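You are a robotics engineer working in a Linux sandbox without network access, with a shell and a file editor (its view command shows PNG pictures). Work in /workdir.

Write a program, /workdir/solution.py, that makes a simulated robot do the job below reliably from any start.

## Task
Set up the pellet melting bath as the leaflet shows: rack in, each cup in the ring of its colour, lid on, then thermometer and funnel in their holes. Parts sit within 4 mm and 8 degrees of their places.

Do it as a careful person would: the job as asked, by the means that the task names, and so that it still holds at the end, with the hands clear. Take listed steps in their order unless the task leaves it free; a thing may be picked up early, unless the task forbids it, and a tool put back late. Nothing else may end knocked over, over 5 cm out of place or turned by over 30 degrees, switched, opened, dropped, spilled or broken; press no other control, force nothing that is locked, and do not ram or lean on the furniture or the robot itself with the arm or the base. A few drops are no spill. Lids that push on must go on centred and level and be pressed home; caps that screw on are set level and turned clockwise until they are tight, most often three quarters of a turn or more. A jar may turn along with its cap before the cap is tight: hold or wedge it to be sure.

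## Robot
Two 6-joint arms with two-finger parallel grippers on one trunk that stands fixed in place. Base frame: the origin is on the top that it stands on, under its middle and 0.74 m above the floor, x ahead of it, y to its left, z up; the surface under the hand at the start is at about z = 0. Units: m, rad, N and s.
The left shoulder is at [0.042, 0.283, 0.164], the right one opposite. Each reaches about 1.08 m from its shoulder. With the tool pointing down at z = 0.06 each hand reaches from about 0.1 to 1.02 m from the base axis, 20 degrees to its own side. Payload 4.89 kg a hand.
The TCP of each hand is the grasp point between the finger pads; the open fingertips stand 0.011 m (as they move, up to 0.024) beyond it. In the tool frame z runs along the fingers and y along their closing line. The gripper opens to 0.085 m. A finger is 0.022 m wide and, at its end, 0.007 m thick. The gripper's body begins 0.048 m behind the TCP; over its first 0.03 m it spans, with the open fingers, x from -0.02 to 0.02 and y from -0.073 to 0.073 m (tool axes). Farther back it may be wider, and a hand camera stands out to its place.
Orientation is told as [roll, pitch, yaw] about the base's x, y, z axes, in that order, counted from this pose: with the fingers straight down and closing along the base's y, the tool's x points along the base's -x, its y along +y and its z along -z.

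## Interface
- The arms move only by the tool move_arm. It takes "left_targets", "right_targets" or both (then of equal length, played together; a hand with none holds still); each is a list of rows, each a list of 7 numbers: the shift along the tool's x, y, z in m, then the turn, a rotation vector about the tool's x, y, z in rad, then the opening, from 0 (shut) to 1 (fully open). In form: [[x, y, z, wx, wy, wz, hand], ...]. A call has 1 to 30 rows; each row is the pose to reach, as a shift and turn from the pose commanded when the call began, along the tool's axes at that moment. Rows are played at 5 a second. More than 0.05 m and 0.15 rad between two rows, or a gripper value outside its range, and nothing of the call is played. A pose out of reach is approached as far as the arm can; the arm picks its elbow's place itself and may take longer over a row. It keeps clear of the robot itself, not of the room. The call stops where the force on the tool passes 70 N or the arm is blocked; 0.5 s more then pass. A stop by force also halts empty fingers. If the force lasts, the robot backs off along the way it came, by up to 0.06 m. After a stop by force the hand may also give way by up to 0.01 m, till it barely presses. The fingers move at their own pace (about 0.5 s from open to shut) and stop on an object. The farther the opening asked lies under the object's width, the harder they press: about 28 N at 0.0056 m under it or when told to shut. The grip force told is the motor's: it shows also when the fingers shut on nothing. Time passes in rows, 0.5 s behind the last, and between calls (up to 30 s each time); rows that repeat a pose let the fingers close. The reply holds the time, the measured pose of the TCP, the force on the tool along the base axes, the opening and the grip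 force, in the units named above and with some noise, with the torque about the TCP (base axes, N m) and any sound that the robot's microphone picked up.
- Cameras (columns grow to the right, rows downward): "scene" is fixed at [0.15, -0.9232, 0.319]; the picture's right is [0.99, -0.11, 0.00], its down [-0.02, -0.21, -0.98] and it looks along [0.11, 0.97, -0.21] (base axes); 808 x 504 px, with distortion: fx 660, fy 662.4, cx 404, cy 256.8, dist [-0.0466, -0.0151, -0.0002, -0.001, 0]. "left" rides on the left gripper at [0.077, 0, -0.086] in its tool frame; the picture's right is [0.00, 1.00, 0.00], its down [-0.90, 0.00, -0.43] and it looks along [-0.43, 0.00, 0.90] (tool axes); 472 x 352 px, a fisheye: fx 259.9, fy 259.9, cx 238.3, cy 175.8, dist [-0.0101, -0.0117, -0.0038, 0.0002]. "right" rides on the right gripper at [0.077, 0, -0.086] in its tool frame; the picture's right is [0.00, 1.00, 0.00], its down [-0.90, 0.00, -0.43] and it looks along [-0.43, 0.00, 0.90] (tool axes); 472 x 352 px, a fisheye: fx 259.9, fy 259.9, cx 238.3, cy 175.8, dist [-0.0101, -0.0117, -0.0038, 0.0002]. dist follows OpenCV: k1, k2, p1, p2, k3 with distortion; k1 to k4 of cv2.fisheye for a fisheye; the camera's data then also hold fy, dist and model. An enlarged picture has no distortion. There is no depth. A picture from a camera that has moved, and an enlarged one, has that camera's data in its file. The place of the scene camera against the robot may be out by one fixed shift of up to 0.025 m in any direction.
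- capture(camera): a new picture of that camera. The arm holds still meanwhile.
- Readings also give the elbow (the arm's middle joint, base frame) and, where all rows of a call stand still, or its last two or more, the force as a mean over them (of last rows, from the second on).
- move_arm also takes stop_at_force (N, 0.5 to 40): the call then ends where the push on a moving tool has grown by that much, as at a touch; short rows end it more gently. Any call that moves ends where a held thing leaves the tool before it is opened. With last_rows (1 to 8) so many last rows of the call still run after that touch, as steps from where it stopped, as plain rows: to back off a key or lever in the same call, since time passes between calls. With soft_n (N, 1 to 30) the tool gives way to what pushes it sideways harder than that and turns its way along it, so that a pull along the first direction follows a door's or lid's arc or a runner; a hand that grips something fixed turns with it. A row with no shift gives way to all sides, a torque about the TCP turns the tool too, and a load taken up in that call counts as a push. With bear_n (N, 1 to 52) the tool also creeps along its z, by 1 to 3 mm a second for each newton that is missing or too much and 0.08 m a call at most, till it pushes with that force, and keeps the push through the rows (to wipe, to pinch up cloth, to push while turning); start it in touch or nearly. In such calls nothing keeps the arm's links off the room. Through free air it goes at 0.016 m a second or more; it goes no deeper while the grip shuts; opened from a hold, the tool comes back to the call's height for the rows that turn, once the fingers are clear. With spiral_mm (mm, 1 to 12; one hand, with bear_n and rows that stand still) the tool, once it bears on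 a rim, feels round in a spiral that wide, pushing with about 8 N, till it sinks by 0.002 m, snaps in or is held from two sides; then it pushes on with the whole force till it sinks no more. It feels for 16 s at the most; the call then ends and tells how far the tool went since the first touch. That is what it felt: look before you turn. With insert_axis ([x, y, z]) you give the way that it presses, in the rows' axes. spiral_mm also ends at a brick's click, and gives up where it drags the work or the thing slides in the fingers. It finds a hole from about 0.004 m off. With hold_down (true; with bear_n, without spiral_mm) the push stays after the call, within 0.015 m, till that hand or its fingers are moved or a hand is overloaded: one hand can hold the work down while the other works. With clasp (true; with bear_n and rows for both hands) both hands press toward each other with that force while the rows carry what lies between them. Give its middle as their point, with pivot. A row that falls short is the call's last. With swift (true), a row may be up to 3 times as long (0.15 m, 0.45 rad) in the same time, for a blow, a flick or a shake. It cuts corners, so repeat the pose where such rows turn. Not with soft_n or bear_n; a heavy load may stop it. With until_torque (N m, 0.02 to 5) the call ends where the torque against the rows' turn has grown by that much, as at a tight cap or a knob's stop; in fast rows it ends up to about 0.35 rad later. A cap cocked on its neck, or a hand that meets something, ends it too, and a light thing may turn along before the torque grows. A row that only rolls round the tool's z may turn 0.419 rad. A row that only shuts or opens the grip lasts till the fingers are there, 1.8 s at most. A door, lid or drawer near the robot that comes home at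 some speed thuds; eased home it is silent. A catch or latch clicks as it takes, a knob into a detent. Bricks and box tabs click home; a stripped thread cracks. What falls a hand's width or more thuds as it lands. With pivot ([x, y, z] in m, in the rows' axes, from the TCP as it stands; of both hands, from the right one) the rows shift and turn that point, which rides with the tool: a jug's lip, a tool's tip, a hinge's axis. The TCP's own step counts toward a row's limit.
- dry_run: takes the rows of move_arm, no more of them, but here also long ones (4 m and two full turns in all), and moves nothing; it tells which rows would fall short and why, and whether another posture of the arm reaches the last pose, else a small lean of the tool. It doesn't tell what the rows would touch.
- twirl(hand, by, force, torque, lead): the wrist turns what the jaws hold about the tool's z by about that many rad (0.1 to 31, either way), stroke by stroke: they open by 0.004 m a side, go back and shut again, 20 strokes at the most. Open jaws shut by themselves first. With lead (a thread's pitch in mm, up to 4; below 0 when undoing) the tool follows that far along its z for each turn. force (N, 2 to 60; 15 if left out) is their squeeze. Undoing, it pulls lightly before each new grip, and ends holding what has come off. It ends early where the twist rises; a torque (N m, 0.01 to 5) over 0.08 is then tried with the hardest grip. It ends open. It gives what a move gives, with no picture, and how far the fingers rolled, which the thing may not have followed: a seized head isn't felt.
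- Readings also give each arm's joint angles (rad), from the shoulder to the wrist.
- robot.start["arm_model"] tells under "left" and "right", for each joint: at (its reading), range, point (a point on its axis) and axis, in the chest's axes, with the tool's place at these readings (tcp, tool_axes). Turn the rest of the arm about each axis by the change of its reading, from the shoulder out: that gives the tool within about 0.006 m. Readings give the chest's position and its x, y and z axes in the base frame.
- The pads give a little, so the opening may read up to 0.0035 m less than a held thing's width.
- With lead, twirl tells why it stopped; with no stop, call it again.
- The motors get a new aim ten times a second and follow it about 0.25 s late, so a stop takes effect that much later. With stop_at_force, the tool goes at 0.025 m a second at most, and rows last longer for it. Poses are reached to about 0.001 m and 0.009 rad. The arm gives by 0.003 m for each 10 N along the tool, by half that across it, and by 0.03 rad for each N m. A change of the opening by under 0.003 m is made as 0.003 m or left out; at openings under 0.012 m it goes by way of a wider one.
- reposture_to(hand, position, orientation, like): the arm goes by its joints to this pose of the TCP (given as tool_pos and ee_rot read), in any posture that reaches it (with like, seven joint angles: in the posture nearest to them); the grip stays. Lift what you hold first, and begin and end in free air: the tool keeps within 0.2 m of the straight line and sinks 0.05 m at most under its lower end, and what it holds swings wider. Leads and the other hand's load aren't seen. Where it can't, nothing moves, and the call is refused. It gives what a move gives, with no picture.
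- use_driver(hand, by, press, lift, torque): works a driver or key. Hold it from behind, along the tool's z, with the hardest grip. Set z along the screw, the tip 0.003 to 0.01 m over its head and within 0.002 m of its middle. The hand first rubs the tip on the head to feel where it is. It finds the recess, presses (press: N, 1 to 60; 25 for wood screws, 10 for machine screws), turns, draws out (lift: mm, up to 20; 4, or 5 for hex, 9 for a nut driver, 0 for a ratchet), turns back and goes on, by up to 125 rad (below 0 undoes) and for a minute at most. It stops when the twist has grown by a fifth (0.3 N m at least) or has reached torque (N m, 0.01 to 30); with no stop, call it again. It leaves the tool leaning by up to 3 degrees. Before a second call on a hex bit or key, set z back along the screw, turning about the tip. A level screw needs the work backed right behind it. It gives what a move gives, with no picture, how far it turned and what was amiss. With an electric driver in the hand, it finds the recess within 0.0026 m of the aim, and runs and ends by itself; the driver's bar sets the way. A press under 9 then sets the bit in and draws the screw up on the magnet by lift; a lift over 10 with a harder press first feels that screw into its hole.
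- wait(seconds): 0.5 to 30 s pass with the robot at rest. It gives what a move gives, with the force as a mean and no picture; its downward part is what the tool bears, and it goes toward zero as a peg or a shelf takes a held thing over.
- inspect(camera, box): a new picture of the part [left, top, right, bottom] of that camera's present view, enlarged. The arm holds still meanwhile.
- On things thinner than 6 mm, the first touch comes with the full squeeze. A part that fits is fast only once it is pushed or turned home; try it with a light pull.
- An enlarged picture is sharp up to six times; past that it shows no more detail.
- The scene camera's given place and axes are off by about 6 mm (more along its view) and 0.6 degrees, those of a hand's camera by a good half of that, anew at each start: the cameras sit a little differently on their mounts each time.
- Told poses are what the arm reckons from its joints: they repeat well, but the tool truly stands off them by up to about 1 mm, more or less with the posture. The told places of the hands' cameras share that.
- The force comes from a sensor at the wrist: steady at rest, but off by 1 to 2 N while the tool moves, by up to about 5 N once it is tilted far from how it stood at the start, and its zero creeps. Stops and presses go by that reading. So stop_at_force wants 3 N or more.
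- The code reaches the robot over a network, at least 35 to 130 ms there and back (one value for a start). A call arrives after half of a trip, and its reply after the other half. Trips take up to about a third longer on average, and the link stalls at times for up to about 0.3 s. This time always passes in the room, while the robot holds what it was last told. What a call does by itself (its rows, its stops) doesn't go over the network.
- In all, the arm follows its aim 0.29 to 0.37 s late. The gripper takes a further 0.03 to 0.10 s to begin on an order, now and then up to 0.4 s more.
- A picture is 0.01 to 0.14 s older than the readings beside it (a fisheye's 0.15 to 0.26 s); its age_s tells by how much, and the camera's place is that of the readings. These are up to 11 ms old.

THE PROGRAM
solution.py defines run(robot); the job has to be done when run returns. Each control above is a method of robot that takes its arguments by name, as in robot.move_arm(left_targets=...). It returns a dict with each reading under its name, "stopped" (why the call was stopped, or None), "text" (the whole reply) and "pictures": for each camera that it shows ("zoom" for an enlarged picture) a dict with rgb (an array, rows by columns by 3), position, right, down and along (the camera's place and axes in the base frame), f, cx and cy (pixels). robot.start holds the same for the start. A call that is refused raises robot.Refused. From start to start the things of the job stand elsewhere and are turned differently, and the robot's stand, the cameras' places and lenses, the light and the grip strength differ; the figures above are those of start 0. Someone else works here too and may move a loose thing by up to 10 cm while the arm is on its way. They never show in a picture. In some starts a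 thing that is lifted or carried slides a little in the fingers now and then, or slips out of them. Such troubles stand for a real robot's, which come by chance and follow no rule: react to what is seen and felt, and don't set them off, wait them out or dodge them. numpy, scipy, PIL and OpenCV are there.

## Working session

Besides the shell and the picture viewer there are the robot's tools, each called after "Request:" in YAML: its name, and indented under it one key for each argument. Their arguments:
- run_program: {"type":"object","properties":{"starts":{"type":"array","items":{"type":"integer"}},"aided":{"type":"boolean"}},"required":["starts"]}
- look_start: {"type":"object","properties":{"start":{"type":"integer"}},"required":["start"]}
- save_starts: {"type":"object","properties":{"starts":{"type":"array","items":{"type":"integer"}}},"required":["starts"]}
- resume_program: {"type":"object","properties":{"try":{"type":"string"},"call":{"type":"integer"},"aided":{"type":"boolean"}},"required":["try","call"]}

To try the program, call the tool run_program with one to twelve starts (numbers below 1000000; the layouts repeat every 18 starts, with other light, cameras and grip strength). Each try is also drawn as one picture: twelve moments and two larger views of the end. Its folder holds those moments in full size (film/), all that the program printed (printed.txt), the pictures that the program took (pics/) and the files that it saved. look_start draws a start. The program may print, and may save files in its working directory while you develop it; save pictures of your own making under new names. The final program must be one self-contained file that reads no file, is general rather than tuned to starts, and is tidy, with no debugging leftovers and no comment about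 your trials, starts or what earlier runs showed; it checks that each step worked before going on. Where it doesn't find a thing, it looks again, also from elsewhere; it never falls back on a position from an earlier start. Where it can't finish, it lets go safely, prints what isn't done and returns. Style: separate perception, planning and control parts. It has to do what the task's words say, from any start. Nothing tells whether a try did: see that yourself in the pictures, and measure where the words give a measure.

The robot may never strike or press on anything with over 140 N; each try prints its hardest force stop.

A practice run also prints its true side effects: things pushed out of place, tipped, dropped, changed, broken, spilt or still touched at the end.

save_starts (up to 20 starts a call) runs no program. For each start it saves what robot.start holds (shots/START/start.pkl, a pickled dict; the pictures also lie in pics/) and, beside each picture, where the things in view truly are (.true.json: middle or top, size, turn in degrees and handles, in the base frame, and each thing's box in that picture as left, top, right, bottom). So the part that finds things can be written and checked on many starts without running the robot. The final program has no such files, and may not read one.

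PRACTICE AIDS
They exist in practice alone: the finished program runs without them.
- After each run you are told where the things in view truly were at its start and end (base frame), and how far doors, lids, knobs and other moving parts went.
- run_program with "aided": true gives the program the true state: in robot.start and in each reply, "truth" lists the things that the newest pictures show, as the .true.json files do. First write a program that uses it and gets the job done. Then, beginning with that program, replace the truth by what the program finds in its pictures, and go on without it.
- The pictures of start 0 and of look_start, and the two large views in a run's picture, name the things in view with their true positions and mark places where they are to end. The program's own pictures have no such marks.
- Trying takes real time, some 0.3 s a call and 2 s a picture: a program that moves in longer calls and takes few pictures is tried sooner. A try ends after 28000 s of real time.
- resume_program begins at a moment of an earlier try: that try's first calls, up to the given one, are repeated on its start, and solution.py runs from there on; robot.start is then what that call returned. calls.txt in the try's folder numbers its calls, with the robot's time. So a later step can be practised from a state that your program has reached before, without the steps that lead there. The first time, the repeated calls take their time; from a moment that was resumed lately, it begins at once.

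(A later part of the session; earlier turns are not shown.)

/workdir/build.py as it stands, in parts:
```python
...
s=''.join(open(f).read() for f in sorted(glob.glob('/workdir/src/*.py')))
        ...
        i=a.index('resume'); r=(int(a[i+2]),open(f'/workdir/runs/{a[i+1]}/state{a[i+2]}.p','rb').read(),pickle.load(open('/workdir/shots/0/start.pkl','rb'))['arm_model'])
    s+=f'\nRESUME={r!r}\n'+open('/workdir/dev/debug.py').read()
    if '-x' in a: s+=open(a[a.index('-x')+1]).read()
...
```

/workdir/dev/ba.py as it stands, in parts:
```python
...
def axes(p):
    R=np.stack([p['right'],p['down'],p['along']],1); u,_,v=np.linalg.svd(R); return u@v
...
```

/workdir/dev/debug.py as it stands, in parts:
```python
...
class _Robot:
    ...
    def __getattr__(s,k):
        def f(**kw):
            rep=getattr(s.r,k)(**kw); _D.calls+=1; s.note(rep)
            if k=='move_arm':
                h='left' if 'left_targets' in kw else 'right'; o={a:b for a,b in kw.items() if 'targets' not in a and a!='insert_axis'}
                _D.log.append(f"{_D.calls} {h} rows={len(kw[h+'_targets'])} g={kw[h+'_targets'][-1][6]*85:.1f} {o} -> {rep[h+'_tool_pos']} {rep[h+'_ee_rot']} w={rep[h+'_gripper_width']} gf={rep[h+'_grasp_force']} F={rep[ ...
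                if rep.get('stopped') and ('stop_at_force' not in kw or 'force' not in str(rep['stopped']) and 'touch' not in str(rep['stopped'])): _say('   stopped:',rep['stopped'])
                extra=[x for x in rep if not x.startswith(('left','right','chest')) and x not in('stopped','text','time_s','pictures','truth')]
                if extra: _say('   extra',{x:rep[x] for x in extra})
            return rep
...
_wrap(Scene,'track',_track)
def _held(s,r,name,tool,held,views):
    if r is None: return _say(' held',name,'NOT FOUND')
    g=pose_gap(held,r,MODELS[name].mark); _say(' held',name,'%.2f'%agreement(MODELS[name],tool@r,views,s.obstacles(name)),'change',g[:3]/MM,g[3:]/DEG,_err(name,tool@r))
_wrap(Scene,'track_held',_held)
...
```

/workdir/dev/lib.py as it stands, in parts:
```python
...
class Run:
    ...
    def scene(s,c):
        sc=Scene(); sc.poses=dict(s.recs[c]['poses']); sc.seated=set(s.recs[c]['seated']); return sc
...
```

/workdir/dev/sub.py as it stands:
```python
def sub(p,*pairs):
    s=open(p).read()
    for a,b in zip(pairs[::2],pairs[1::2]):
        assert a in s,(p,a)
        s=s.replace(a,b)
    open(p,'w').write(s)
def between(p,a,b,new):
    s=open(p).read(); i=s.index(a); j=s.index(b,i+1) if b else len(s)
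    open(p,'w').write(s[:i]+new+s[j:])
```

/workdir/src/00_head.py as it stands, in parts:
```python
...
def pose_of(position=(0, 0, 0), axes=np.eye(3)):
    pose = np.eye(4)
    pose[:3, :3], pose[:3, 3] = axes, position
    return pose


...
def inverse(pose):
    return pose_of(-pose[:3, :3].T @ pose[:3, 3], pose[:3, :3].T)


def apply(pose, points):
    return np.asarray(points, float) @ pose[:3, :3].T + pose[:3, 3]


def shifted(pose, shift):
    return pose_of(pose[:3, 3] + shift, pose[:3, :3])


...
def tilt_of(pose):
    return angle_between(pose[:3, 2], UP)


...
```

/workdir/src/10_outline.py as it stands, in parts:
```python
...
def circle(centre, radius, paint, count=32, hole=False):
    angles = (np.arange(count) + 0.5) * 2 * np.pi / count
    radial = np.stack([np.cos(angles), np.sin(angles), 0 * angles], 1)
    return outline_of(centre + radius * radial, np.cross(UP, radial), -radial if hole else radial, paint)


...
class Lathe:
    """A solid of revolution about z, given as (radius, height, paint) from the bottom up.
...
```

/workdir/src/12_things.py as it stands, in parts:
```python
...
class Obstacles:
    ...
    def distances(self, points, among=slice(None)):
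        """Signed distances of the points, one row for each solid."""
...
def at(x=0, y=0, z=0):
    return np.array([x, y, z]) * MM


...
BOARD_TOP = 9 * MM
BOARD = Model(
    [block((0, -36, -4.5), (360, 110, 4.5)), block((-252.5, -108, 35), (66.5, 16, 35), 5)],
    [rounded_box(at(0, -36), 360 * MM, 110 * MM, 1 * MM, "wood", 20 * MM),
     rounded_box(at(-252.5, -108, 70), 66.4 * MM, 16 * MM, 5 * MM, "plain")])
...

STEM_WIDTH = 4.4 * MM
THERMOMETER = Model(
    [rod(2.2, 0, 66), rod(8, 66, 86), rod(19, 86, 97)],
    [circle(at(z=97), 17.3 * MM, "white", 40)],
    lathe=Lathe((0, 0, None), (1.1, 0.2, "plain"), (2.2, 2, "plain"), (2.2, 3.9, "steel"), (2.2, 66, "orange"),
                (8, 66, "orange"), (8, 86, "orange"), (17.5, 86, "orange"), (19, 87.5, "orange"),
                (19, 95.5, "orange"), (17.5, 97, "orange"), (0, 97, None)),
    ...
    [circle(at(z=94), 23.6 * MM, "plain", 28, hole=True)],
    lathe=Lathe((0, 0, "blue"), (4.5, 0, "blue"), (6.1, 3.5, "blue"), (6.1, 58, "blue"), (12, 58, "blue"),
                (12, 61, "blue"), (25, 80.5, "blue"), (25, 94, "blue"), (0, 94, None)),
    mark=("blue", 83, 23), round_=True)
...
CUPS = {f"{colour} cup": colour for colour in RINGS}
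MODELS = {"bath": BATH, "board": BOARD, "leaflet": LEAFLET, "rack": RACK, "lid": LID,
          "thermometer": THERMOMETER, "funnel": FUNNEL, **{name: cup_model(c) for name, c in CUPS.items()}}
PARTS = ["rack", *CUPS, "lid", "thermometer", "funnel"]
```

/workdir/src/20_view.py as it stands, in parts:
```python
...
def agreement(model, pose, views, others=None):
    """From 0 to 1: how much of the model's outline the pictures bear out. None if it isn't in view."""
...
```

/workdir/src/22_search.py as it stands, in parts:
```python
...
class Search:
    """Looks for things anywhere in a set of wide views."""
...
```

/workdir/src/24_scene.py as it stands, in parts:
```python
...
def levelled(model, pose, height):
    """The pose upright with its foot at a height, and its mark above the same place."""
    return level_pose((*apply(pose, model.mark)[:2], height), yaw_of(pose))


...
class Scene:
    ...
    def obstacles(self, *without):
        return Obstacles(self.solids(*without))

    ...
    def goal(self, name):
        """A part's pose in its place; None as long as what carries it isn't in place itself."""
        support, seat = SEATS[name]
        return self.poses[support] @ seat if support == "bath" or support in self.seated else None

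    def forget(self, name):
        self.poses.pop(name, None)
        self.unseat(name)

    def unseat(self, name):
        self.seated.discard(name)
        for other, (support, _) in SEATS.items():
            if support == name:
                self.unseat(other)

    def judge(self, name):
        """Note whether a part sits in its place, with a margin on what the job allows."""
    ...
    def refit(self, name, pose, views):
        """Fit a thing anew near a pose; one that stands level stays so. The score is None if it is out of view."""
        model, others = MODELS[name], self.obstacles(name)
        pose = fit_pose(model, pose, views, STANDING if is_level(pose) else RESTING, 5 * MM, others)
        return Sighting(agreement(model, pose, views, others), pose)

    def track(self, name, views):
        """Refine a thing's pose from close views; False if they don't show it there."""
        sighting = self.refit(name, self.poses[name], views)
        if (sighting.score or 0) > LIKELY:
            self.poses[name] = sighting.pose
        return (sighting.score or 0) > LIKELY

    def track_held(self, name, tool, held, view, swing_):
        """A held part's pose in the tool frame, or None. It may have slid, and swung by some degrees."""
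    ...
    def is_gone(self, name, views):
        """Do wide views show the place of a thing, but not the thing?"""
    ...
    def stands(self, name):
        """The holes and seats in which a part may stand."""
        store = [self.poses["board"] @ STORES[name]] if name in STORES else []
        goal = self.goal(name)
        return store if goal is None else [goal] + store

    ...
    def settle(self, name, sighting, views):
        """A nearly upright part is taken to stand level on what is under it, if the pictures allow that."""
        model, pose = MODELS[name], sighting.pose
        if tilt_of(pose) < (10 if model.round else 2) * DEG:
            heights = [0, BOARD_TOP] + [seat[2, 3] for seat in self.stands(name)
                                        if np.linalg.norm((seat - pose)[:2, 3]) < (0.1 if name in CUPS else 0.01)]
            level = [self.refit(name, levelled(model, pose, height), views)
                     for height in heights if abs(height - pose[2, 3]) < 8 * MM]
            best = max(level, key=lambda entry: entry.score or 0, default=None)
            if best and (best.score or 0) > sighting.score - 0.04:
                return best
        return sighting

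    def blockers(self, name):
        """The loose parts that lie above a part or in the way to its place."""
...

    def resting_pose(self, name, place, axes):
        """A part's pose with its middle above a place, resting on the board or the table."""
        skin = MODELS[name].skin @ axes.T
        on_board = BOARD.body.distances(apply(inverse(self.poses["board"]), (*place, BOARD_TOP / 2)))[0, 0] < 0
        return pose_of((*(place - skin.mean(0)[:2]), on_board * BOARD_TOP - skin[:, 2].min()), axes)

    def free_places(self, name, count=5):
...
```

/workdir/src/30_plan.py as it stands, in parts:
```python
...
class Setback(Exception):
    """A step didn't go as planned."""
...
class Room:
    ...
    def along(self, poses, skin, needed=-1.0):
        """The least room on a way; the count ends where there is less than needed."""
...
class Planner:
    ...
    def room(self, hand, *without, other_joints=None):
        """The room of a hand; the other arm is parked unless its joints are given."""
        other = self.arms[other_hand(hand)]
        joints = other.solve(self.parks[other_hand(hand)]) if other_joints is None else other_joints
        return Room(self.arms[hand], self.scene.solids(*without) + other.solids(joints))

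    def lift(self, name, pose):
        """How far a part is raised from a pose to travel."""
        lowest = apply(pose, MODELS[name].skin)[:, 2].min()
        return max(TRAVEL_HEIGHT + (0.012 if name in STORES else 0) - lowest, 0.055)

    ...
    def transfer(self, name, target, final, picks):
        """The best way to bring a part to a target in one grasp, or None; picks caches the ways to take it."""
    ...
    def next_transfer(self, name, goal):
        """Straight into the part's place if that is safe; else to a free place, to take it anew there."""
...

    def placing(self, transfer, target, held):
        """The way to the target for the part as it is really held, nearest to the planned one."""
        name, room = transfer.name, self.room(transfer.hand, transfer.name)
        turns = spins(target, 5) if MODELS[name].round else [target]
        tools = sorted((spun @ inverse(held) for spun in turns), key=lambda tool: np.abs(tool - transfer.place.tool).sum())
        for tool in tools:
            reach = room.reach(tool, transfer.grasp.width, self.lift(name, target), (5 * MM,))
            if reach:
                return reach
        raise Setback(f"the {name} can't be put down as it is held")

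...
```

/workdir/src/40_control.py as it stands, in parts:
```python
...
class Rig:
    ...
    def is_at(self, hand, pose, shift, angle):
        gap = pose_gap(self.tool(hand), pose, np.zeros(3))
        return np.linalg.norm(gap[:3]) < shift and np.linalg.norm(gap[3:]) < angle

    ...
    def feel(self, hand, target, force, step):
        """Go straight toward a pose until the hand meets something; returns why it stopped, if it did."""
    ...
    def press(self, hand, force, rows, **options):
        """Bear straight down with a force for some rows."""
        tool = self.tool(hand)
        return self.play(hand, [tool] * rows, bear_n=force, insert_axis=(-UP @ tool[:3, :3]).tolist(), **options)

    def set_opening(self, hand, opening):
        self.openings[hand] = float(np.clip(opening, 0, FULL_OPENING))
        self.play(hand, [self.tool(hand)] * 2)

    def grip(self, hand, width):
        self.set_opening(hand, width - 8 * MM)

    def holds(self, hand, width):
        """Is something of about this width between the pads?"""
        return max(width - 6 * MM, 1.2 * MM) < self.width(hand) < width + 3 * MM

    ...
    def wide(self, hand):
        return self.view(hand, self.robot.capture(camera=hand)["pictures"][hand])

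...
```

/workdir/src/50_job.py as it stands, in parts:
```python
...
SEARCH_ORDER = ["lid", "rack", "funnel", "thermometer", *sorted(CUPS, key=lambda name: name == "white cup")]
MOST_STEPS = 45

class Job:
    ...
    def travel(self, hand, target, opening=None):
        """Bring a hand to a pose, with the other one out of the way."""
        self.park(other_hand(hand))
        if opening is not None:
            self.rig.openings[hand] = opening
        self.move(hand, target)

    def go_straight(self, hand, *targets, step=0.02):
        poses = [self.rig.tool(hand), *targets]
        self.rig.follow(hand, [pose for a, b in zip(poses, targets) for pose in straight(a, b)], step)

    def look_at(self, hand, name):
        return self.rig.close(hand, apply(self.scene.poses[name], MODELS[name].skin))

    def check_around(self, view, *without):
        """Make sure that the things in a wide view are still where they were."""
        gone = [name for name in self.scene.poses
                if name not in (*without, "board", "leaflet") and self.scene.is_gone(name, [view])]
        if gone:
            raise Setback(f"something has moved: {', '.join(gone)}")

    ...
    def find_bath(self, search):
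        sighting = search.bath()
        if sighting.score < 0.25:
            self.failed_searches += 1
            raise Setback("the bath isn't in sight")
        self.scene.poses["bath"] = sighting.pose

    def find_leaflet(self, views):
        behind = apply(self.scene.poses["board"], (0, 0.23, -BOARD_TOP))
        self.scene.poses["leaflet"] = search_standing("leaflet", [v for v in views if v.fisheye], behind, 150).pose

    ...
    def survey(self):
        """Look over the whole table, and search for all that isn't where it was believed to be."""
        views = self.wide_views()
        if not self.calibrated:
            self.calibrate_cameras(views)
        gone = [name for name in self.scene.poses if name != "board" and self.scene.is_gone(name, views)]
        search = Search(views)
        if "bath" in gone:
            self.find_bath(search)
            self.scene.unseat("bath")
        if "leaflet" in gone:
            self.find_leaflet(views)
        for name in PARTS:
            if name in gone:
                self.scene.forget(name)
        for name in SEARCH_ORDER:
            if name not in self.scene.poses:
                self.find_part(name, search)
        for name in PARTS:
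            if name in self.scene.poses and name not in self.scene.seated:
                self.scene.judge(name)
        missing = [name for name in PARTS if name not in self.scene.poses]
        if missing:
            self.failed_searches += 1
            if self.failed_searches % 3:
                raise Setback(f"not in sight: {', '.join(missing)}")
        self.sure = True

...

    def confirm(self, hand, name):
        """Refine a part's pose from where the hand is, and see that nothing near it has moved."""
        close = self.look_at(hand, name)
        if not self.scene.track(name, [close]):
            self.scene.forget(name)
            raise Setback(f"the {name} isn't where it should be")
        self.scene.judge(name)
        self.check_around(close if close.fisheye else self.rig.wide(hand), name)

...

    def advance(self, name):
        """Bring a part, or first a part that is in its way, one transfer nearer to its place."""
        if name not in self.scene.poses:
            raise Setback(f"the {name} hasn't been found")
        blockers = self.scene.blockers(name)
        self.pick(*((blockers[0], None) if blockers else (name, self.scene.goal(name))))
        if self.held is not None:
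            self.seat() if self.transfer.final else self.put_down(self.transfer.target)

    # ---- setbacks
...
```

```bash
cd /workdir; export OMP_NUM_THREADS=1 OPENBLAS_NUM_THREADS=1; cat > /tmp/e.py <<'E'
exec(open('/workdir/dev/sub.py').read())
sub('src/12_things.py','STEM_WIDTH = 4.4 * MM','STEM_WIDTH = 4.25 * MM',
'''    [circle(at(z=97), 17.3 * MM, "white", 40)],
    lathe=Lathe((0, 0, None), (1.1, 0.2, "plain"), (2.2, 2, "plain"), (2.2, 3.9, "steel"), (2.2, 66, "orange"),
                (8, 66, "orange"), (8, 86, "orange"), (17.5, 86, "orange"), (19, 87.5, "orange"),''',
'''    [circle(at(z=97), 17.3 * MM, "white", 40), circle(at(z=97.5), 1.8 * MM, "plain", 10)],
    lathe=Lathe((0, 0, None), (1.1, 0.6, "plain"), (2.1, 2.4, "plain"), (2.1, 4.3, "steel"), (2.1, 66, "orange"),
                (8, 66, "orange"), (8, 86, "orange"), (17, 86, "orange"), (19, 88, "orange"),''',
'(4.5, 0, "blue")','(5.2, 0, "blue")','(25, 80.5, "blue")','(25, 80, "blue")')
sub('src/24_scene.py','''            heights = [0, BOARD_TOP] + [seat[2, 3] for seat in self.stands(name)
                                        if np.linalg.norm((seat - pose)[:2, 3]) < (0.1 if name in CUPS else 0.01)]
            level = [self.refit(name, levelled(model, pose, height), views)
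                     for height in heights if abs(height - pose[2, 3]) < 8 * MM]
            best = max(level, key=lambda entry: entry.score or 0, default=None)
            if best and (best.score or 0) > sighting.score - 0.04:
''','''            heights = [self.ground(apply(pose, model.mark))] + [
                seat[2, 3] for seat in self.stands(name)
                if np.linalg.norm((seat - pose)[:2, 3]) < (0.1 if name in CUPS else 0.01)]
            level = [self.refit(name, levelled(model, pose, height), views)
                     for height in heights if abs(height - pose[2, 3]) < 12 * MM]
            best = max(level, key=lambda entry: entry.score or 0, default=None)
            if best and (best.score or 0) > sighting.score - (0.1 if name in CUPS else 0.04):
''','''    def resting_pose(self, name, place, axes):
        """A part's pose with its middle above a place, resting on the board or the table."""
        skin = MODELS[name].skin @ axes.T
        on_board = BOARD.body.distances(apply(inverse(self.poses["board"]), (*place, BOARD_TOP / 2)))[0, 0] < 0
        return pose_of((*(place - skin.mean(0)[:2]), on_board * BOARD_TOP - skin[:, 2].min()), axes)
''','''    def ground(self, place):
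        """The height of the board or the table at a place."""
        local = apply(inverse(self.poses["board"]), (*place[:2], BOARD_TOP / 2))
        return BOARD_TOP if BOARD.body.distances(local)[0, 0] < 0 else 0.0

    def resting_pose(self, name, place, axes):
        """A part's pose with its middle above a place, resting on the ground."""
        skin = MODELS[name].skin @ axes.T
        return pose_of((*(place - skin.mean(0)[:2]), self.ground(place) - skin[:, 2].min()), axes)
''','''    def forget(self, name):''','''    def relocate(self, name, pose):
        """Note a thing's new pose; the parts that sit in it have gone along."""
        for part in self.seated:
            if SEATS[part][0] == name:
                self.relocate(part, pose @ inverse(self.poses[name]) @ self.poses[part])
        self.poses[name] = pose

    def forget(self, name):''')
sub('src/30_plan.py','''    def placing(self, transfer, target, held):''','''    def picking(self, transfer, hold):
        """The planned way to take a part, adapted to where it is now known to be; None if it no longer fits."""
        name, width, pose = transfer.name, transfer.grasp.width, self.scene.poses[transfer.name]
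        return self.room(transfer.hand, name).reach(pose @ hold, width, self.lift(name, pose),
                                                    [(transfer.pick.opening - width) / 2])

    def placing(self, transfer, target, held):''')
sub('src/50_job.py','''        self.scene.poses["bath"] = sighting.pose
''','''        self.scene.relocate("bath", sighting.pose)
''','''        gone = [name for name in self.scene.poses if name != "board" and self.scene.is_gone(name, views)]
        search = Search(views)
        if "bath" in gone:
            self.find_bath(search)
            self.scene.unseat("bath")
        if "leaflet" in gone:
            self.find_leaflet(views)
        for name in PARTS:
            if name in gone:
                self.scene.forget(name)
''','''        search = Search(views)
        if self.scene.is_gone("bath", views):
            self.find_bath(search)
        if self.scene.is_gone("leaflet", views):
            self.find_leaflet(views)
        for name in [name for name in PARTS if name in self.scene.poses and self.scene.is_gone(name, views)]:
            self.scene.forget(name)
''','MOST_STEPS = 45','MOST_STEPS = 60')
between('src/50_job.py','    def confirm(self','    def advance(','''    def sight(self, hand, name):
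        """Refine a part's pose from where the hand is; returns the view."""
        view = self.look_at(hand, name)
        if not self.scene.track(name, [view]):
            self.scene.forget(name)
            raise Setback(f"the {name} isn't where it should be")
        return view

    def confirm(self, hand, name):
        """See where a part is and whether that is its place, and that nothing near it has moved."""
        view = self.sight(hand, name)
        self.scene.judge(name)
        self.check_around(view if view.fisheye else self.rig.wide(hand), name)

    def approach(self, transfer):
        """Come up to a part with open fingers, watching it; returns the way to it if it still fits."""
        name, hand = transfer.name, transfer.hand
        hold = inverse(self.scene.poses[name]) @ transfer.pick.tool
        self.travel(hand, transfer.pick.behind, transfer.pick.opening)
        self.confirm(hand, name)
        reach = self.planner.picking(transfer, hold)
        if reach is None or name in self.scene.seated:
            return None
        self.go_straight(hand, reach.behind, shifted(reach.tool, -35 * MM * reach.tool[:3, 2]))
        self.sight(hand, name)
        nearer = self.planner.picking(transfer, hold)
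        if nearer is None:
            self.go_straight(hand, reach.behind)
        return nearer

    def pick(self, transfer):
        name, hand, width = transfer.name, transfer.hand, transfer.grasp.width
        reach = self.approach(transfer)
        if reach is None:
            return
        self.go_straight(hand, shifted(reach.tool, -30 * MM * reach.tool[:3, 2]))
        if self.rig.feel(hand, reach.tool, 6, 5 * MM):
            raise Setback(f"the hand met something on its way to the {name}")
        self.rig.grip(hand, width)
        if not self.rig.holds(hand, width):
            raise Setback(f"the fingers missed the {name}")
        self.scene.unseat(name)
        self.transfer, self.held = transfer, inverse(self.rig.tool(hand)) @ self.scene.poses[name]
        swing_ = 1 if tilt_of(self.scene.poses[name]) < 5 * DEG else 4
        self.go_straight(hand, reach.above, step=0.012)
        self.look_at_load(swing_)

    def check_grip(self):
        if not self.rig.holds(self.hand, self.transfer.grasp.width):
            raise Setback(f"the {self.transfer.name} has left the hand")

    def look_at_load(self, swing_=0.3):
        """See how the part lies in the hand now; returns the view, and whether it was made out there."""
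        self.check_grip()
        name, tool = self.transfer.name, self.rig.tool(self.hand)
        self.scene.poses[name] = tool @ self.held
        view = self.look_at(self.hand, name)
        held = self.scene.track_held(name, tool, self.held, view, swing_)
        if held is not None:
            self.held, self.scene.poses[name] = held, tool @ held
        return view, held is not None

    def sight_seat(self, swing_):
        """Measure the held part and what is to carry it, with the one camera."""
        name, support = self.transfer.name, SEATS[self.transfer.name][0]
        view, seen = self.look_at_load(swing_)
        if not seen:
            raise Setback(f"the {name} can't be made out in the hand")
        if not self.scene.track(support, [view] if view.fisheye else [view, self.look_at(self.hand, support)]):
            raise Setback(f"the {support} isn't where it was")

    def line_up(self, target, height):
        """Bring the held part to a height straight above a target, looking again after each large correction."""
        for _ in range(4):
            reach = self.planner.placing(self.transfer, target, self.held)
            entry, tool = shifted(reach.tool, height * UP), self.rig.tool(self.hand)
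            near = self.rig.is_at(self.hand, entry, 1.5 * MM, 1 * DEG)
            self.go_straight(self.hand, shifted(entry, max(0.0, (tool - entry)[2, 3]) * UP), entry)
            if near:
                break
            self.look_at_load()
        return reach

    def lower(self, tool, beyond):
        """Lower the held part until it touches; returns how far above its target it is then."""
        now = self.rig.tool(self.hand)
        self.rig.feel(self.hand, shifted(now, ((tool - now)[2, 3] - beyond) * UP), 6, 2.5 * MM)
        self.check_grip()
        return (self.rig.tool(self.hand) - tool)[2, 3]

    def release(self, reach, target):
        """Let go, draw back and see where the part has come to rest."""
        name, hand = self.transfer.name, self.transfer.hand
        self.rig.set_opening(hand, reach.opening)
        self.held, self.scene.poses[name] = None, target
        self.go_straight(hand, shifted(self.rig.tool(hand), (reach.behind - reach.tool)[:3, 3]), step=0.02)
        self.rig.set_opening(hand, FULL_OPENING)
        self.confirm(hand, name)

    def seat(self):
        """Put the held part in its place; if it lands beside it, look again and then feel for the way in."""
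        name, hand = self.transfer.name, self.transfer.hand
        for attempt in range(4):
            lookout = self.planner.placing(self.transfer, self.scene.goal(name), self.held).above
            self.travel(hand, lookout if MODELS[name].round else shifted(lookout, 0.02 * UP - 0.045 * lookout[:3, 0]))
            self.sight_seat(4 if attempt else 0.3)
            reach = self.line_up(self.scene.goal(name), ENTRIES[name] + 8 * MM)
            height = self.lower(reach.tool, 5 * MM)
            if height > ENTRIES[name] - 5 * MM > 5 * MM and attempt:
                self.rig.press(hand, 10, 3, spiral_mm=4)
                height = self.lower(reach.tool, 5 * MM)
            if height < (3.5 if name == "lid" else 7) * MM:
                return self.release(reach, self.scene.goal(name))
            self.go_straight(hand, shifted(self.rig.tool(hand), (reach.above - self.rig.tool(hand))[2, 3] * UP))
        raise Setback(f"the {name} doesn't go in")

    def put_down(self, target):
        """Put the held part down at a free place."""
        self.travel(self.transfer.hand, self.planner.placing(self.transfer, target, self.held).above)
        self.look_at_load()
        reach = self.line_up(target, 15 * MM)
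        self.lower(reach.tool, 15 * MM)
        self.release(reach, target)

''')
sub('src/50_job.py','''        self.pick(*((blockers[0], None) if blockers else (name, self.scene.goal(name))))
        if self.held is not None:
            self.seat() if self.transfer.final else self.put_down(self.transfer.target)
''','''        transfer = self.planner.next_transfer(*((blockers[0], None) if blockers else (name, self.scene.goal(name))))
        self.pick(transfer)
        if self.held is not None and transfer.final:
            self.seat()
        elif self.held is not None:
            self.put_down(transfer.target)
''')
sub('dev/debug.py','def _held(s,r,name,tool,held,views):','def _held(s,r,name,tool,held,view,sw):','agreement(MODELS[name],tool@r,views,s.obstacles(name))','agreement(MODELS[name],tool@r,[view],s.obstacles(name))',
"not in('stopped','text','time_s','pictures','truth')]","not in('stopped','text','time_s','pictures','truth') and not x.startswith('stopped')]")
sub('src/24_scene.py','''        for part in self.seated:
            if SEATS[part][0] == name:
                self.relocate(part, pose @ inverse(self.poses[name]) @ self.poses[part])''','''        for part in self.seated:
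            if SEATS[part][0] == name:
                self.relocate(part, pose @ inverse(self.poses[name]) @ self.poses[part])''')
E
python /tmp/e.py; python build.py -s 30; cat dev/plan_test.py; (python dev/plan_test.py 0 1 2 3 4 5 6 7 8 > /tmp/a.txt 2>&1 & python dev/plan_test.py 9 10 11 12 13 14 15 16 17 > /tmp/b.txt 2>&1; wait); grep -i -E "^[0-9=]|FAIL|NOROUTE|Error|thermo" /tmp/a.txt /tmp/b.txt | cut -c1-220 | head -70
```

```text
2018 lines
exec(open('/workdir/dev/lib.py').read())
def scene_of(i,rng):
    T={}
    for k in (i,i+18):
      for c in ['scene','left','right']:
        for t in json.load(open(f'shots/{k}/pics/000_{c}.true.json'))['things']: T[t['name']]=t
    sc=Scene()
    for n in ['bath','leaflet','lid','rack','funnel',*CUPS,'thermometer']:
        t=T.get(TRUE[n]) or dict(centre=[.169,.293,.011],yaw=0,tilt=79)
        if n=='bath' and TRUE[n] not in T: t=dict(centre=[.346,-.105,.033],yaw=-90,tilt=0)
        opts=[]
        for a in (range(0,360,10) if t['tilt'] else [0]):
            ax=turn(t['tilt']*DEG*heading(a*DEG))@turn(t['yaw']*DEG*UP); p=pose_of(np.array(t['centre'])-ax@(0,0,MID[n]*MM),ax)
            opts.append((abs(overlap(MODELS[n],p,sc.obstacles()))+rng.random()*.001,p))
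        sc.poses[n]=min(opts,key=lambda o:o[0])[1]
        if n=='bath': sc.poses['board']=sc.poses['bath']
    return sc
st=pickle.load(open('shots/0/start.pkl','rb'))
arms={h:ArmModel(st['arm_model'][h],st['chest position']) for h in HANDS}
if __name__=='__main__':
  for i in map(int,sys.argv[1:]):
    sc=scene_of(i,np.random.default_rng(i)); P=Planner(arms,sc); out=[]; t0=time.time()
    for k in range(14):
        w=[n for n in PARTS if n not in sc.seated]
        if not w: break
        b=sc.blockers(w[0]); n,g=(b[0],None) if b else (w[0],sc.goal(w[0]))
        try: t=P.next_transfer(n,g)
        except Setback as e: out.append('FAIL '+str(e)); break
        held=inverse(t.pick.tool)@sc.poses[n]
        r1=P.room(t.hand).route(P.parks[t.hand],t.pick.behind,hand_skin(t.pick.opening))
        lo=t.place.above if MODELS[n].round else shifted(t.place.above,0.02*UP-0.045*t.place.above[:3,0])
        r2=P.room(t.hand,n).route(t.pick.above,lo,np.vstack([hand_skin(t.grasp.width),apply(held,MODELS[n].skin)]))
        out.append(f"{n[:5]}:{t.hand[0]}{'' if t.final else '(stage %d,%d)'%tuple(t.target[:2,3]/MM)}{'' if t.grasp.width==GRIPS[n][0].width*MM else ' w%d'%(t.grasp.width/MM)} b{t.grasp.lean/DEG:.0f} c{t.cost:.1f}{'' if r1 else ' NOROUTE1'}{'' if r2 else ' NOROUTE2'}")
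        sc.poses[n]=t.target; sc.judge(n)
    print(i,' | '.join(out),'%.0fs'%(time.time()-t0),flush=True)
/tmp/a.txt:0 rack:l b0 c0.6 | yello:l b0 c1.6 NOROUTE1 | black:r b0 c0.1 | white:l b0 c0.4 | brown:r b0 c0.1 | lid:r b0 c0.1 | therm:l(stage 261,281) b90 c3.8 | therm:l b30 c1.8 | funne:r b0 c0.3 11s
/tmp/a.txt:1 rack:l b0 c0.1 | yello:l b0 c0.1 | black:r b0 c0.2 | white:r b0 c0.2 | brown:l b0 c0.2 | lid:r b0 c0.2 | therm:l(stage 299,365) w16 b90 c5.0 | therm:l b30 c1.8 | funne:l b0 c0.2 9s
/tmp/a.txt:2 rack:l b0 c0.6 | yello:r b0 c0.1 | black:r b0 c0.0 | white:r b-15 c1.0 | brown:r b0 c0.0 | lid:r b0 c0.1 | therm:l(stage 245,320) b90 c3.7 | therm:l b30 c1.7 | funne:r b0 c0.3 11s
/tmp/a.txt:3 rack:l b0 c0.2 | yello:l b0 c0.3 | black:r b0 c0.4 | white:r b-15 c1.0 | brown:r b0 c0.2 | lid:r b0 c0.1 | therm:l b30 c2.5 | funne:r b0 c0.3 8s
/tmp/a.txt:4 rack:l b0 c0.4 | yello:r b-15 c0.9 | black:r b15 c2.0 | white:r b30 c2.6 | brown:r b0 c0.3 | lid:r b0 c0.1 | therm:l b0 c0.2 | funne:r b0 c0.3 9s
/tmp/a.txt:5 rack:l b0 c0.5 | yello:r b0 c0.1 | black:r b0 c0.1 | white:r b15 c1.3 | brown:r b0 c0.0 | lid:r b0 c0.1 | therm:l(stage 245,320) b90 c3.0 | therm:l b30 c1.7 | funne:r b0 c0.3 10s
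/tmp/a.txt:6 rack:l b0 c0.2 | yello:r b0 c0.1 | black:l b0 c0.3 | white:r b30 c2.2 | brown:l b0 c0.3 | lid:r b0 c0.1 | therm:l b60 c2.7 | funne:l b0 c0.3 7s
/tmp/a.txt:7 rack:r b0 c0.1 | yello:r b0 c0.1 | black:r(stage 458,78) b105 c5.6 | black:l(stage 479,100) b45 c2.5 | black:r b0 c0.1 | white:r b15 c1.3 | brown:r b0 c0.1 | lid:r b0 c0.1 | therm:l(stage 261,258) b-75 c2.9 
/tmp/a.txt:8 rack:r b0 c0.4 | yello:r b0 c0.1 | black:l b0 c0.4 | white:r b30 c2.3 | brown:r b0 c0.3 | lid:r b0 c0.1 | FAIL there is no safe way to move the thermometer 8s
/tmp/b.txt:9 rack:l b0 c0.5 | yello:l b0 c0.3 | black:r b0 c0.1 | white:r b-15 c1.0 | brown:r b0 c0.2 | lid:r b0 c0.1 | therm:l b60 c2.5 | funne:r b0 c0.3 8s
/tmp/b.txt:10 rack:l b0 c0.3 | yello:r b0 c0.1 | black:r b0 c0.1 | white:r b-15 c1.0 | brown:r b0 c0.1 | lid:r b0 c0.1 | therm:l b15 c1.1 | funne:r b0 c0.3 10s
/tmp/b.txt:11 rack:l b0 c0.1 | yello:l b0 c0.3 | black:r b-15 c1.0 | white:l b0 c0.1 | brown:l b0 c0.3 | lid:r b0 c0.1 | therm:l b0 c1.2 | funne:l b0 c0.2 8s
/tmp/b.txt:12 rack:l b0 c0.4 | yello:r b-15 c0.9 | black:r b0 c0.1 | white:l b0 c0.3 | brown:r b0 c0.2 | lid:r b0 c0.1 | therm:l b60 c2.6 | funne:r b0 c0.3 7s
/tmp/b.txt:13 rack:l b0 c0.6 | yello:r b0 c0.1 | black:l b0 c0.2 | white:r b0 c0.2 | brown:l b0 c0.3 | lid:r b0 c0.5 | therm:l b15 c1.0 | funne:l b0 c0.2 5s
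/tmp/b.txt:14 rack:l b0 c0.2 | yello:r b-15 c1.0 | black:l b0 c0.3 | white:r b0 c1.0 | brown:l b0 c0.2 | lid:r b0 c0.1 | FAIL there is no safe way to move the thermometer 8s
/tmp/b.txt:15 rack:l b0 c0.3 | yello:r b-15 c1.0 | black:r b0 c0.1 | white:r b-15 c1.0 | brown:r b0 c0.1 | lid:r b0 c0.1 | therm:l(stage 261,281) b-90 c4.0 | therm:l b30 c1.8 | funne:r b0 c0.3 10s
/tmp/b.txt:16 rack:l b0 c0.5 | yello:r b0 c0.1 | black:r b0 c0.1 | white:r b30 c2.1 | brown:r b0 c0.0 | lid:r b0 c0.1 | FAIL there is no safe way to move the thermometer 9s
/tmp/b.txt:17 rack:l b0 c0.4 | yello:r b0 c0.1 | black:r b0 c0.1 | white:r b-15 c1.0 | brown:r b0 c0.2 | lid:r b0 c0.1 | therm:l b30 c2.4 | funne:r b0 c0.3 9s
```

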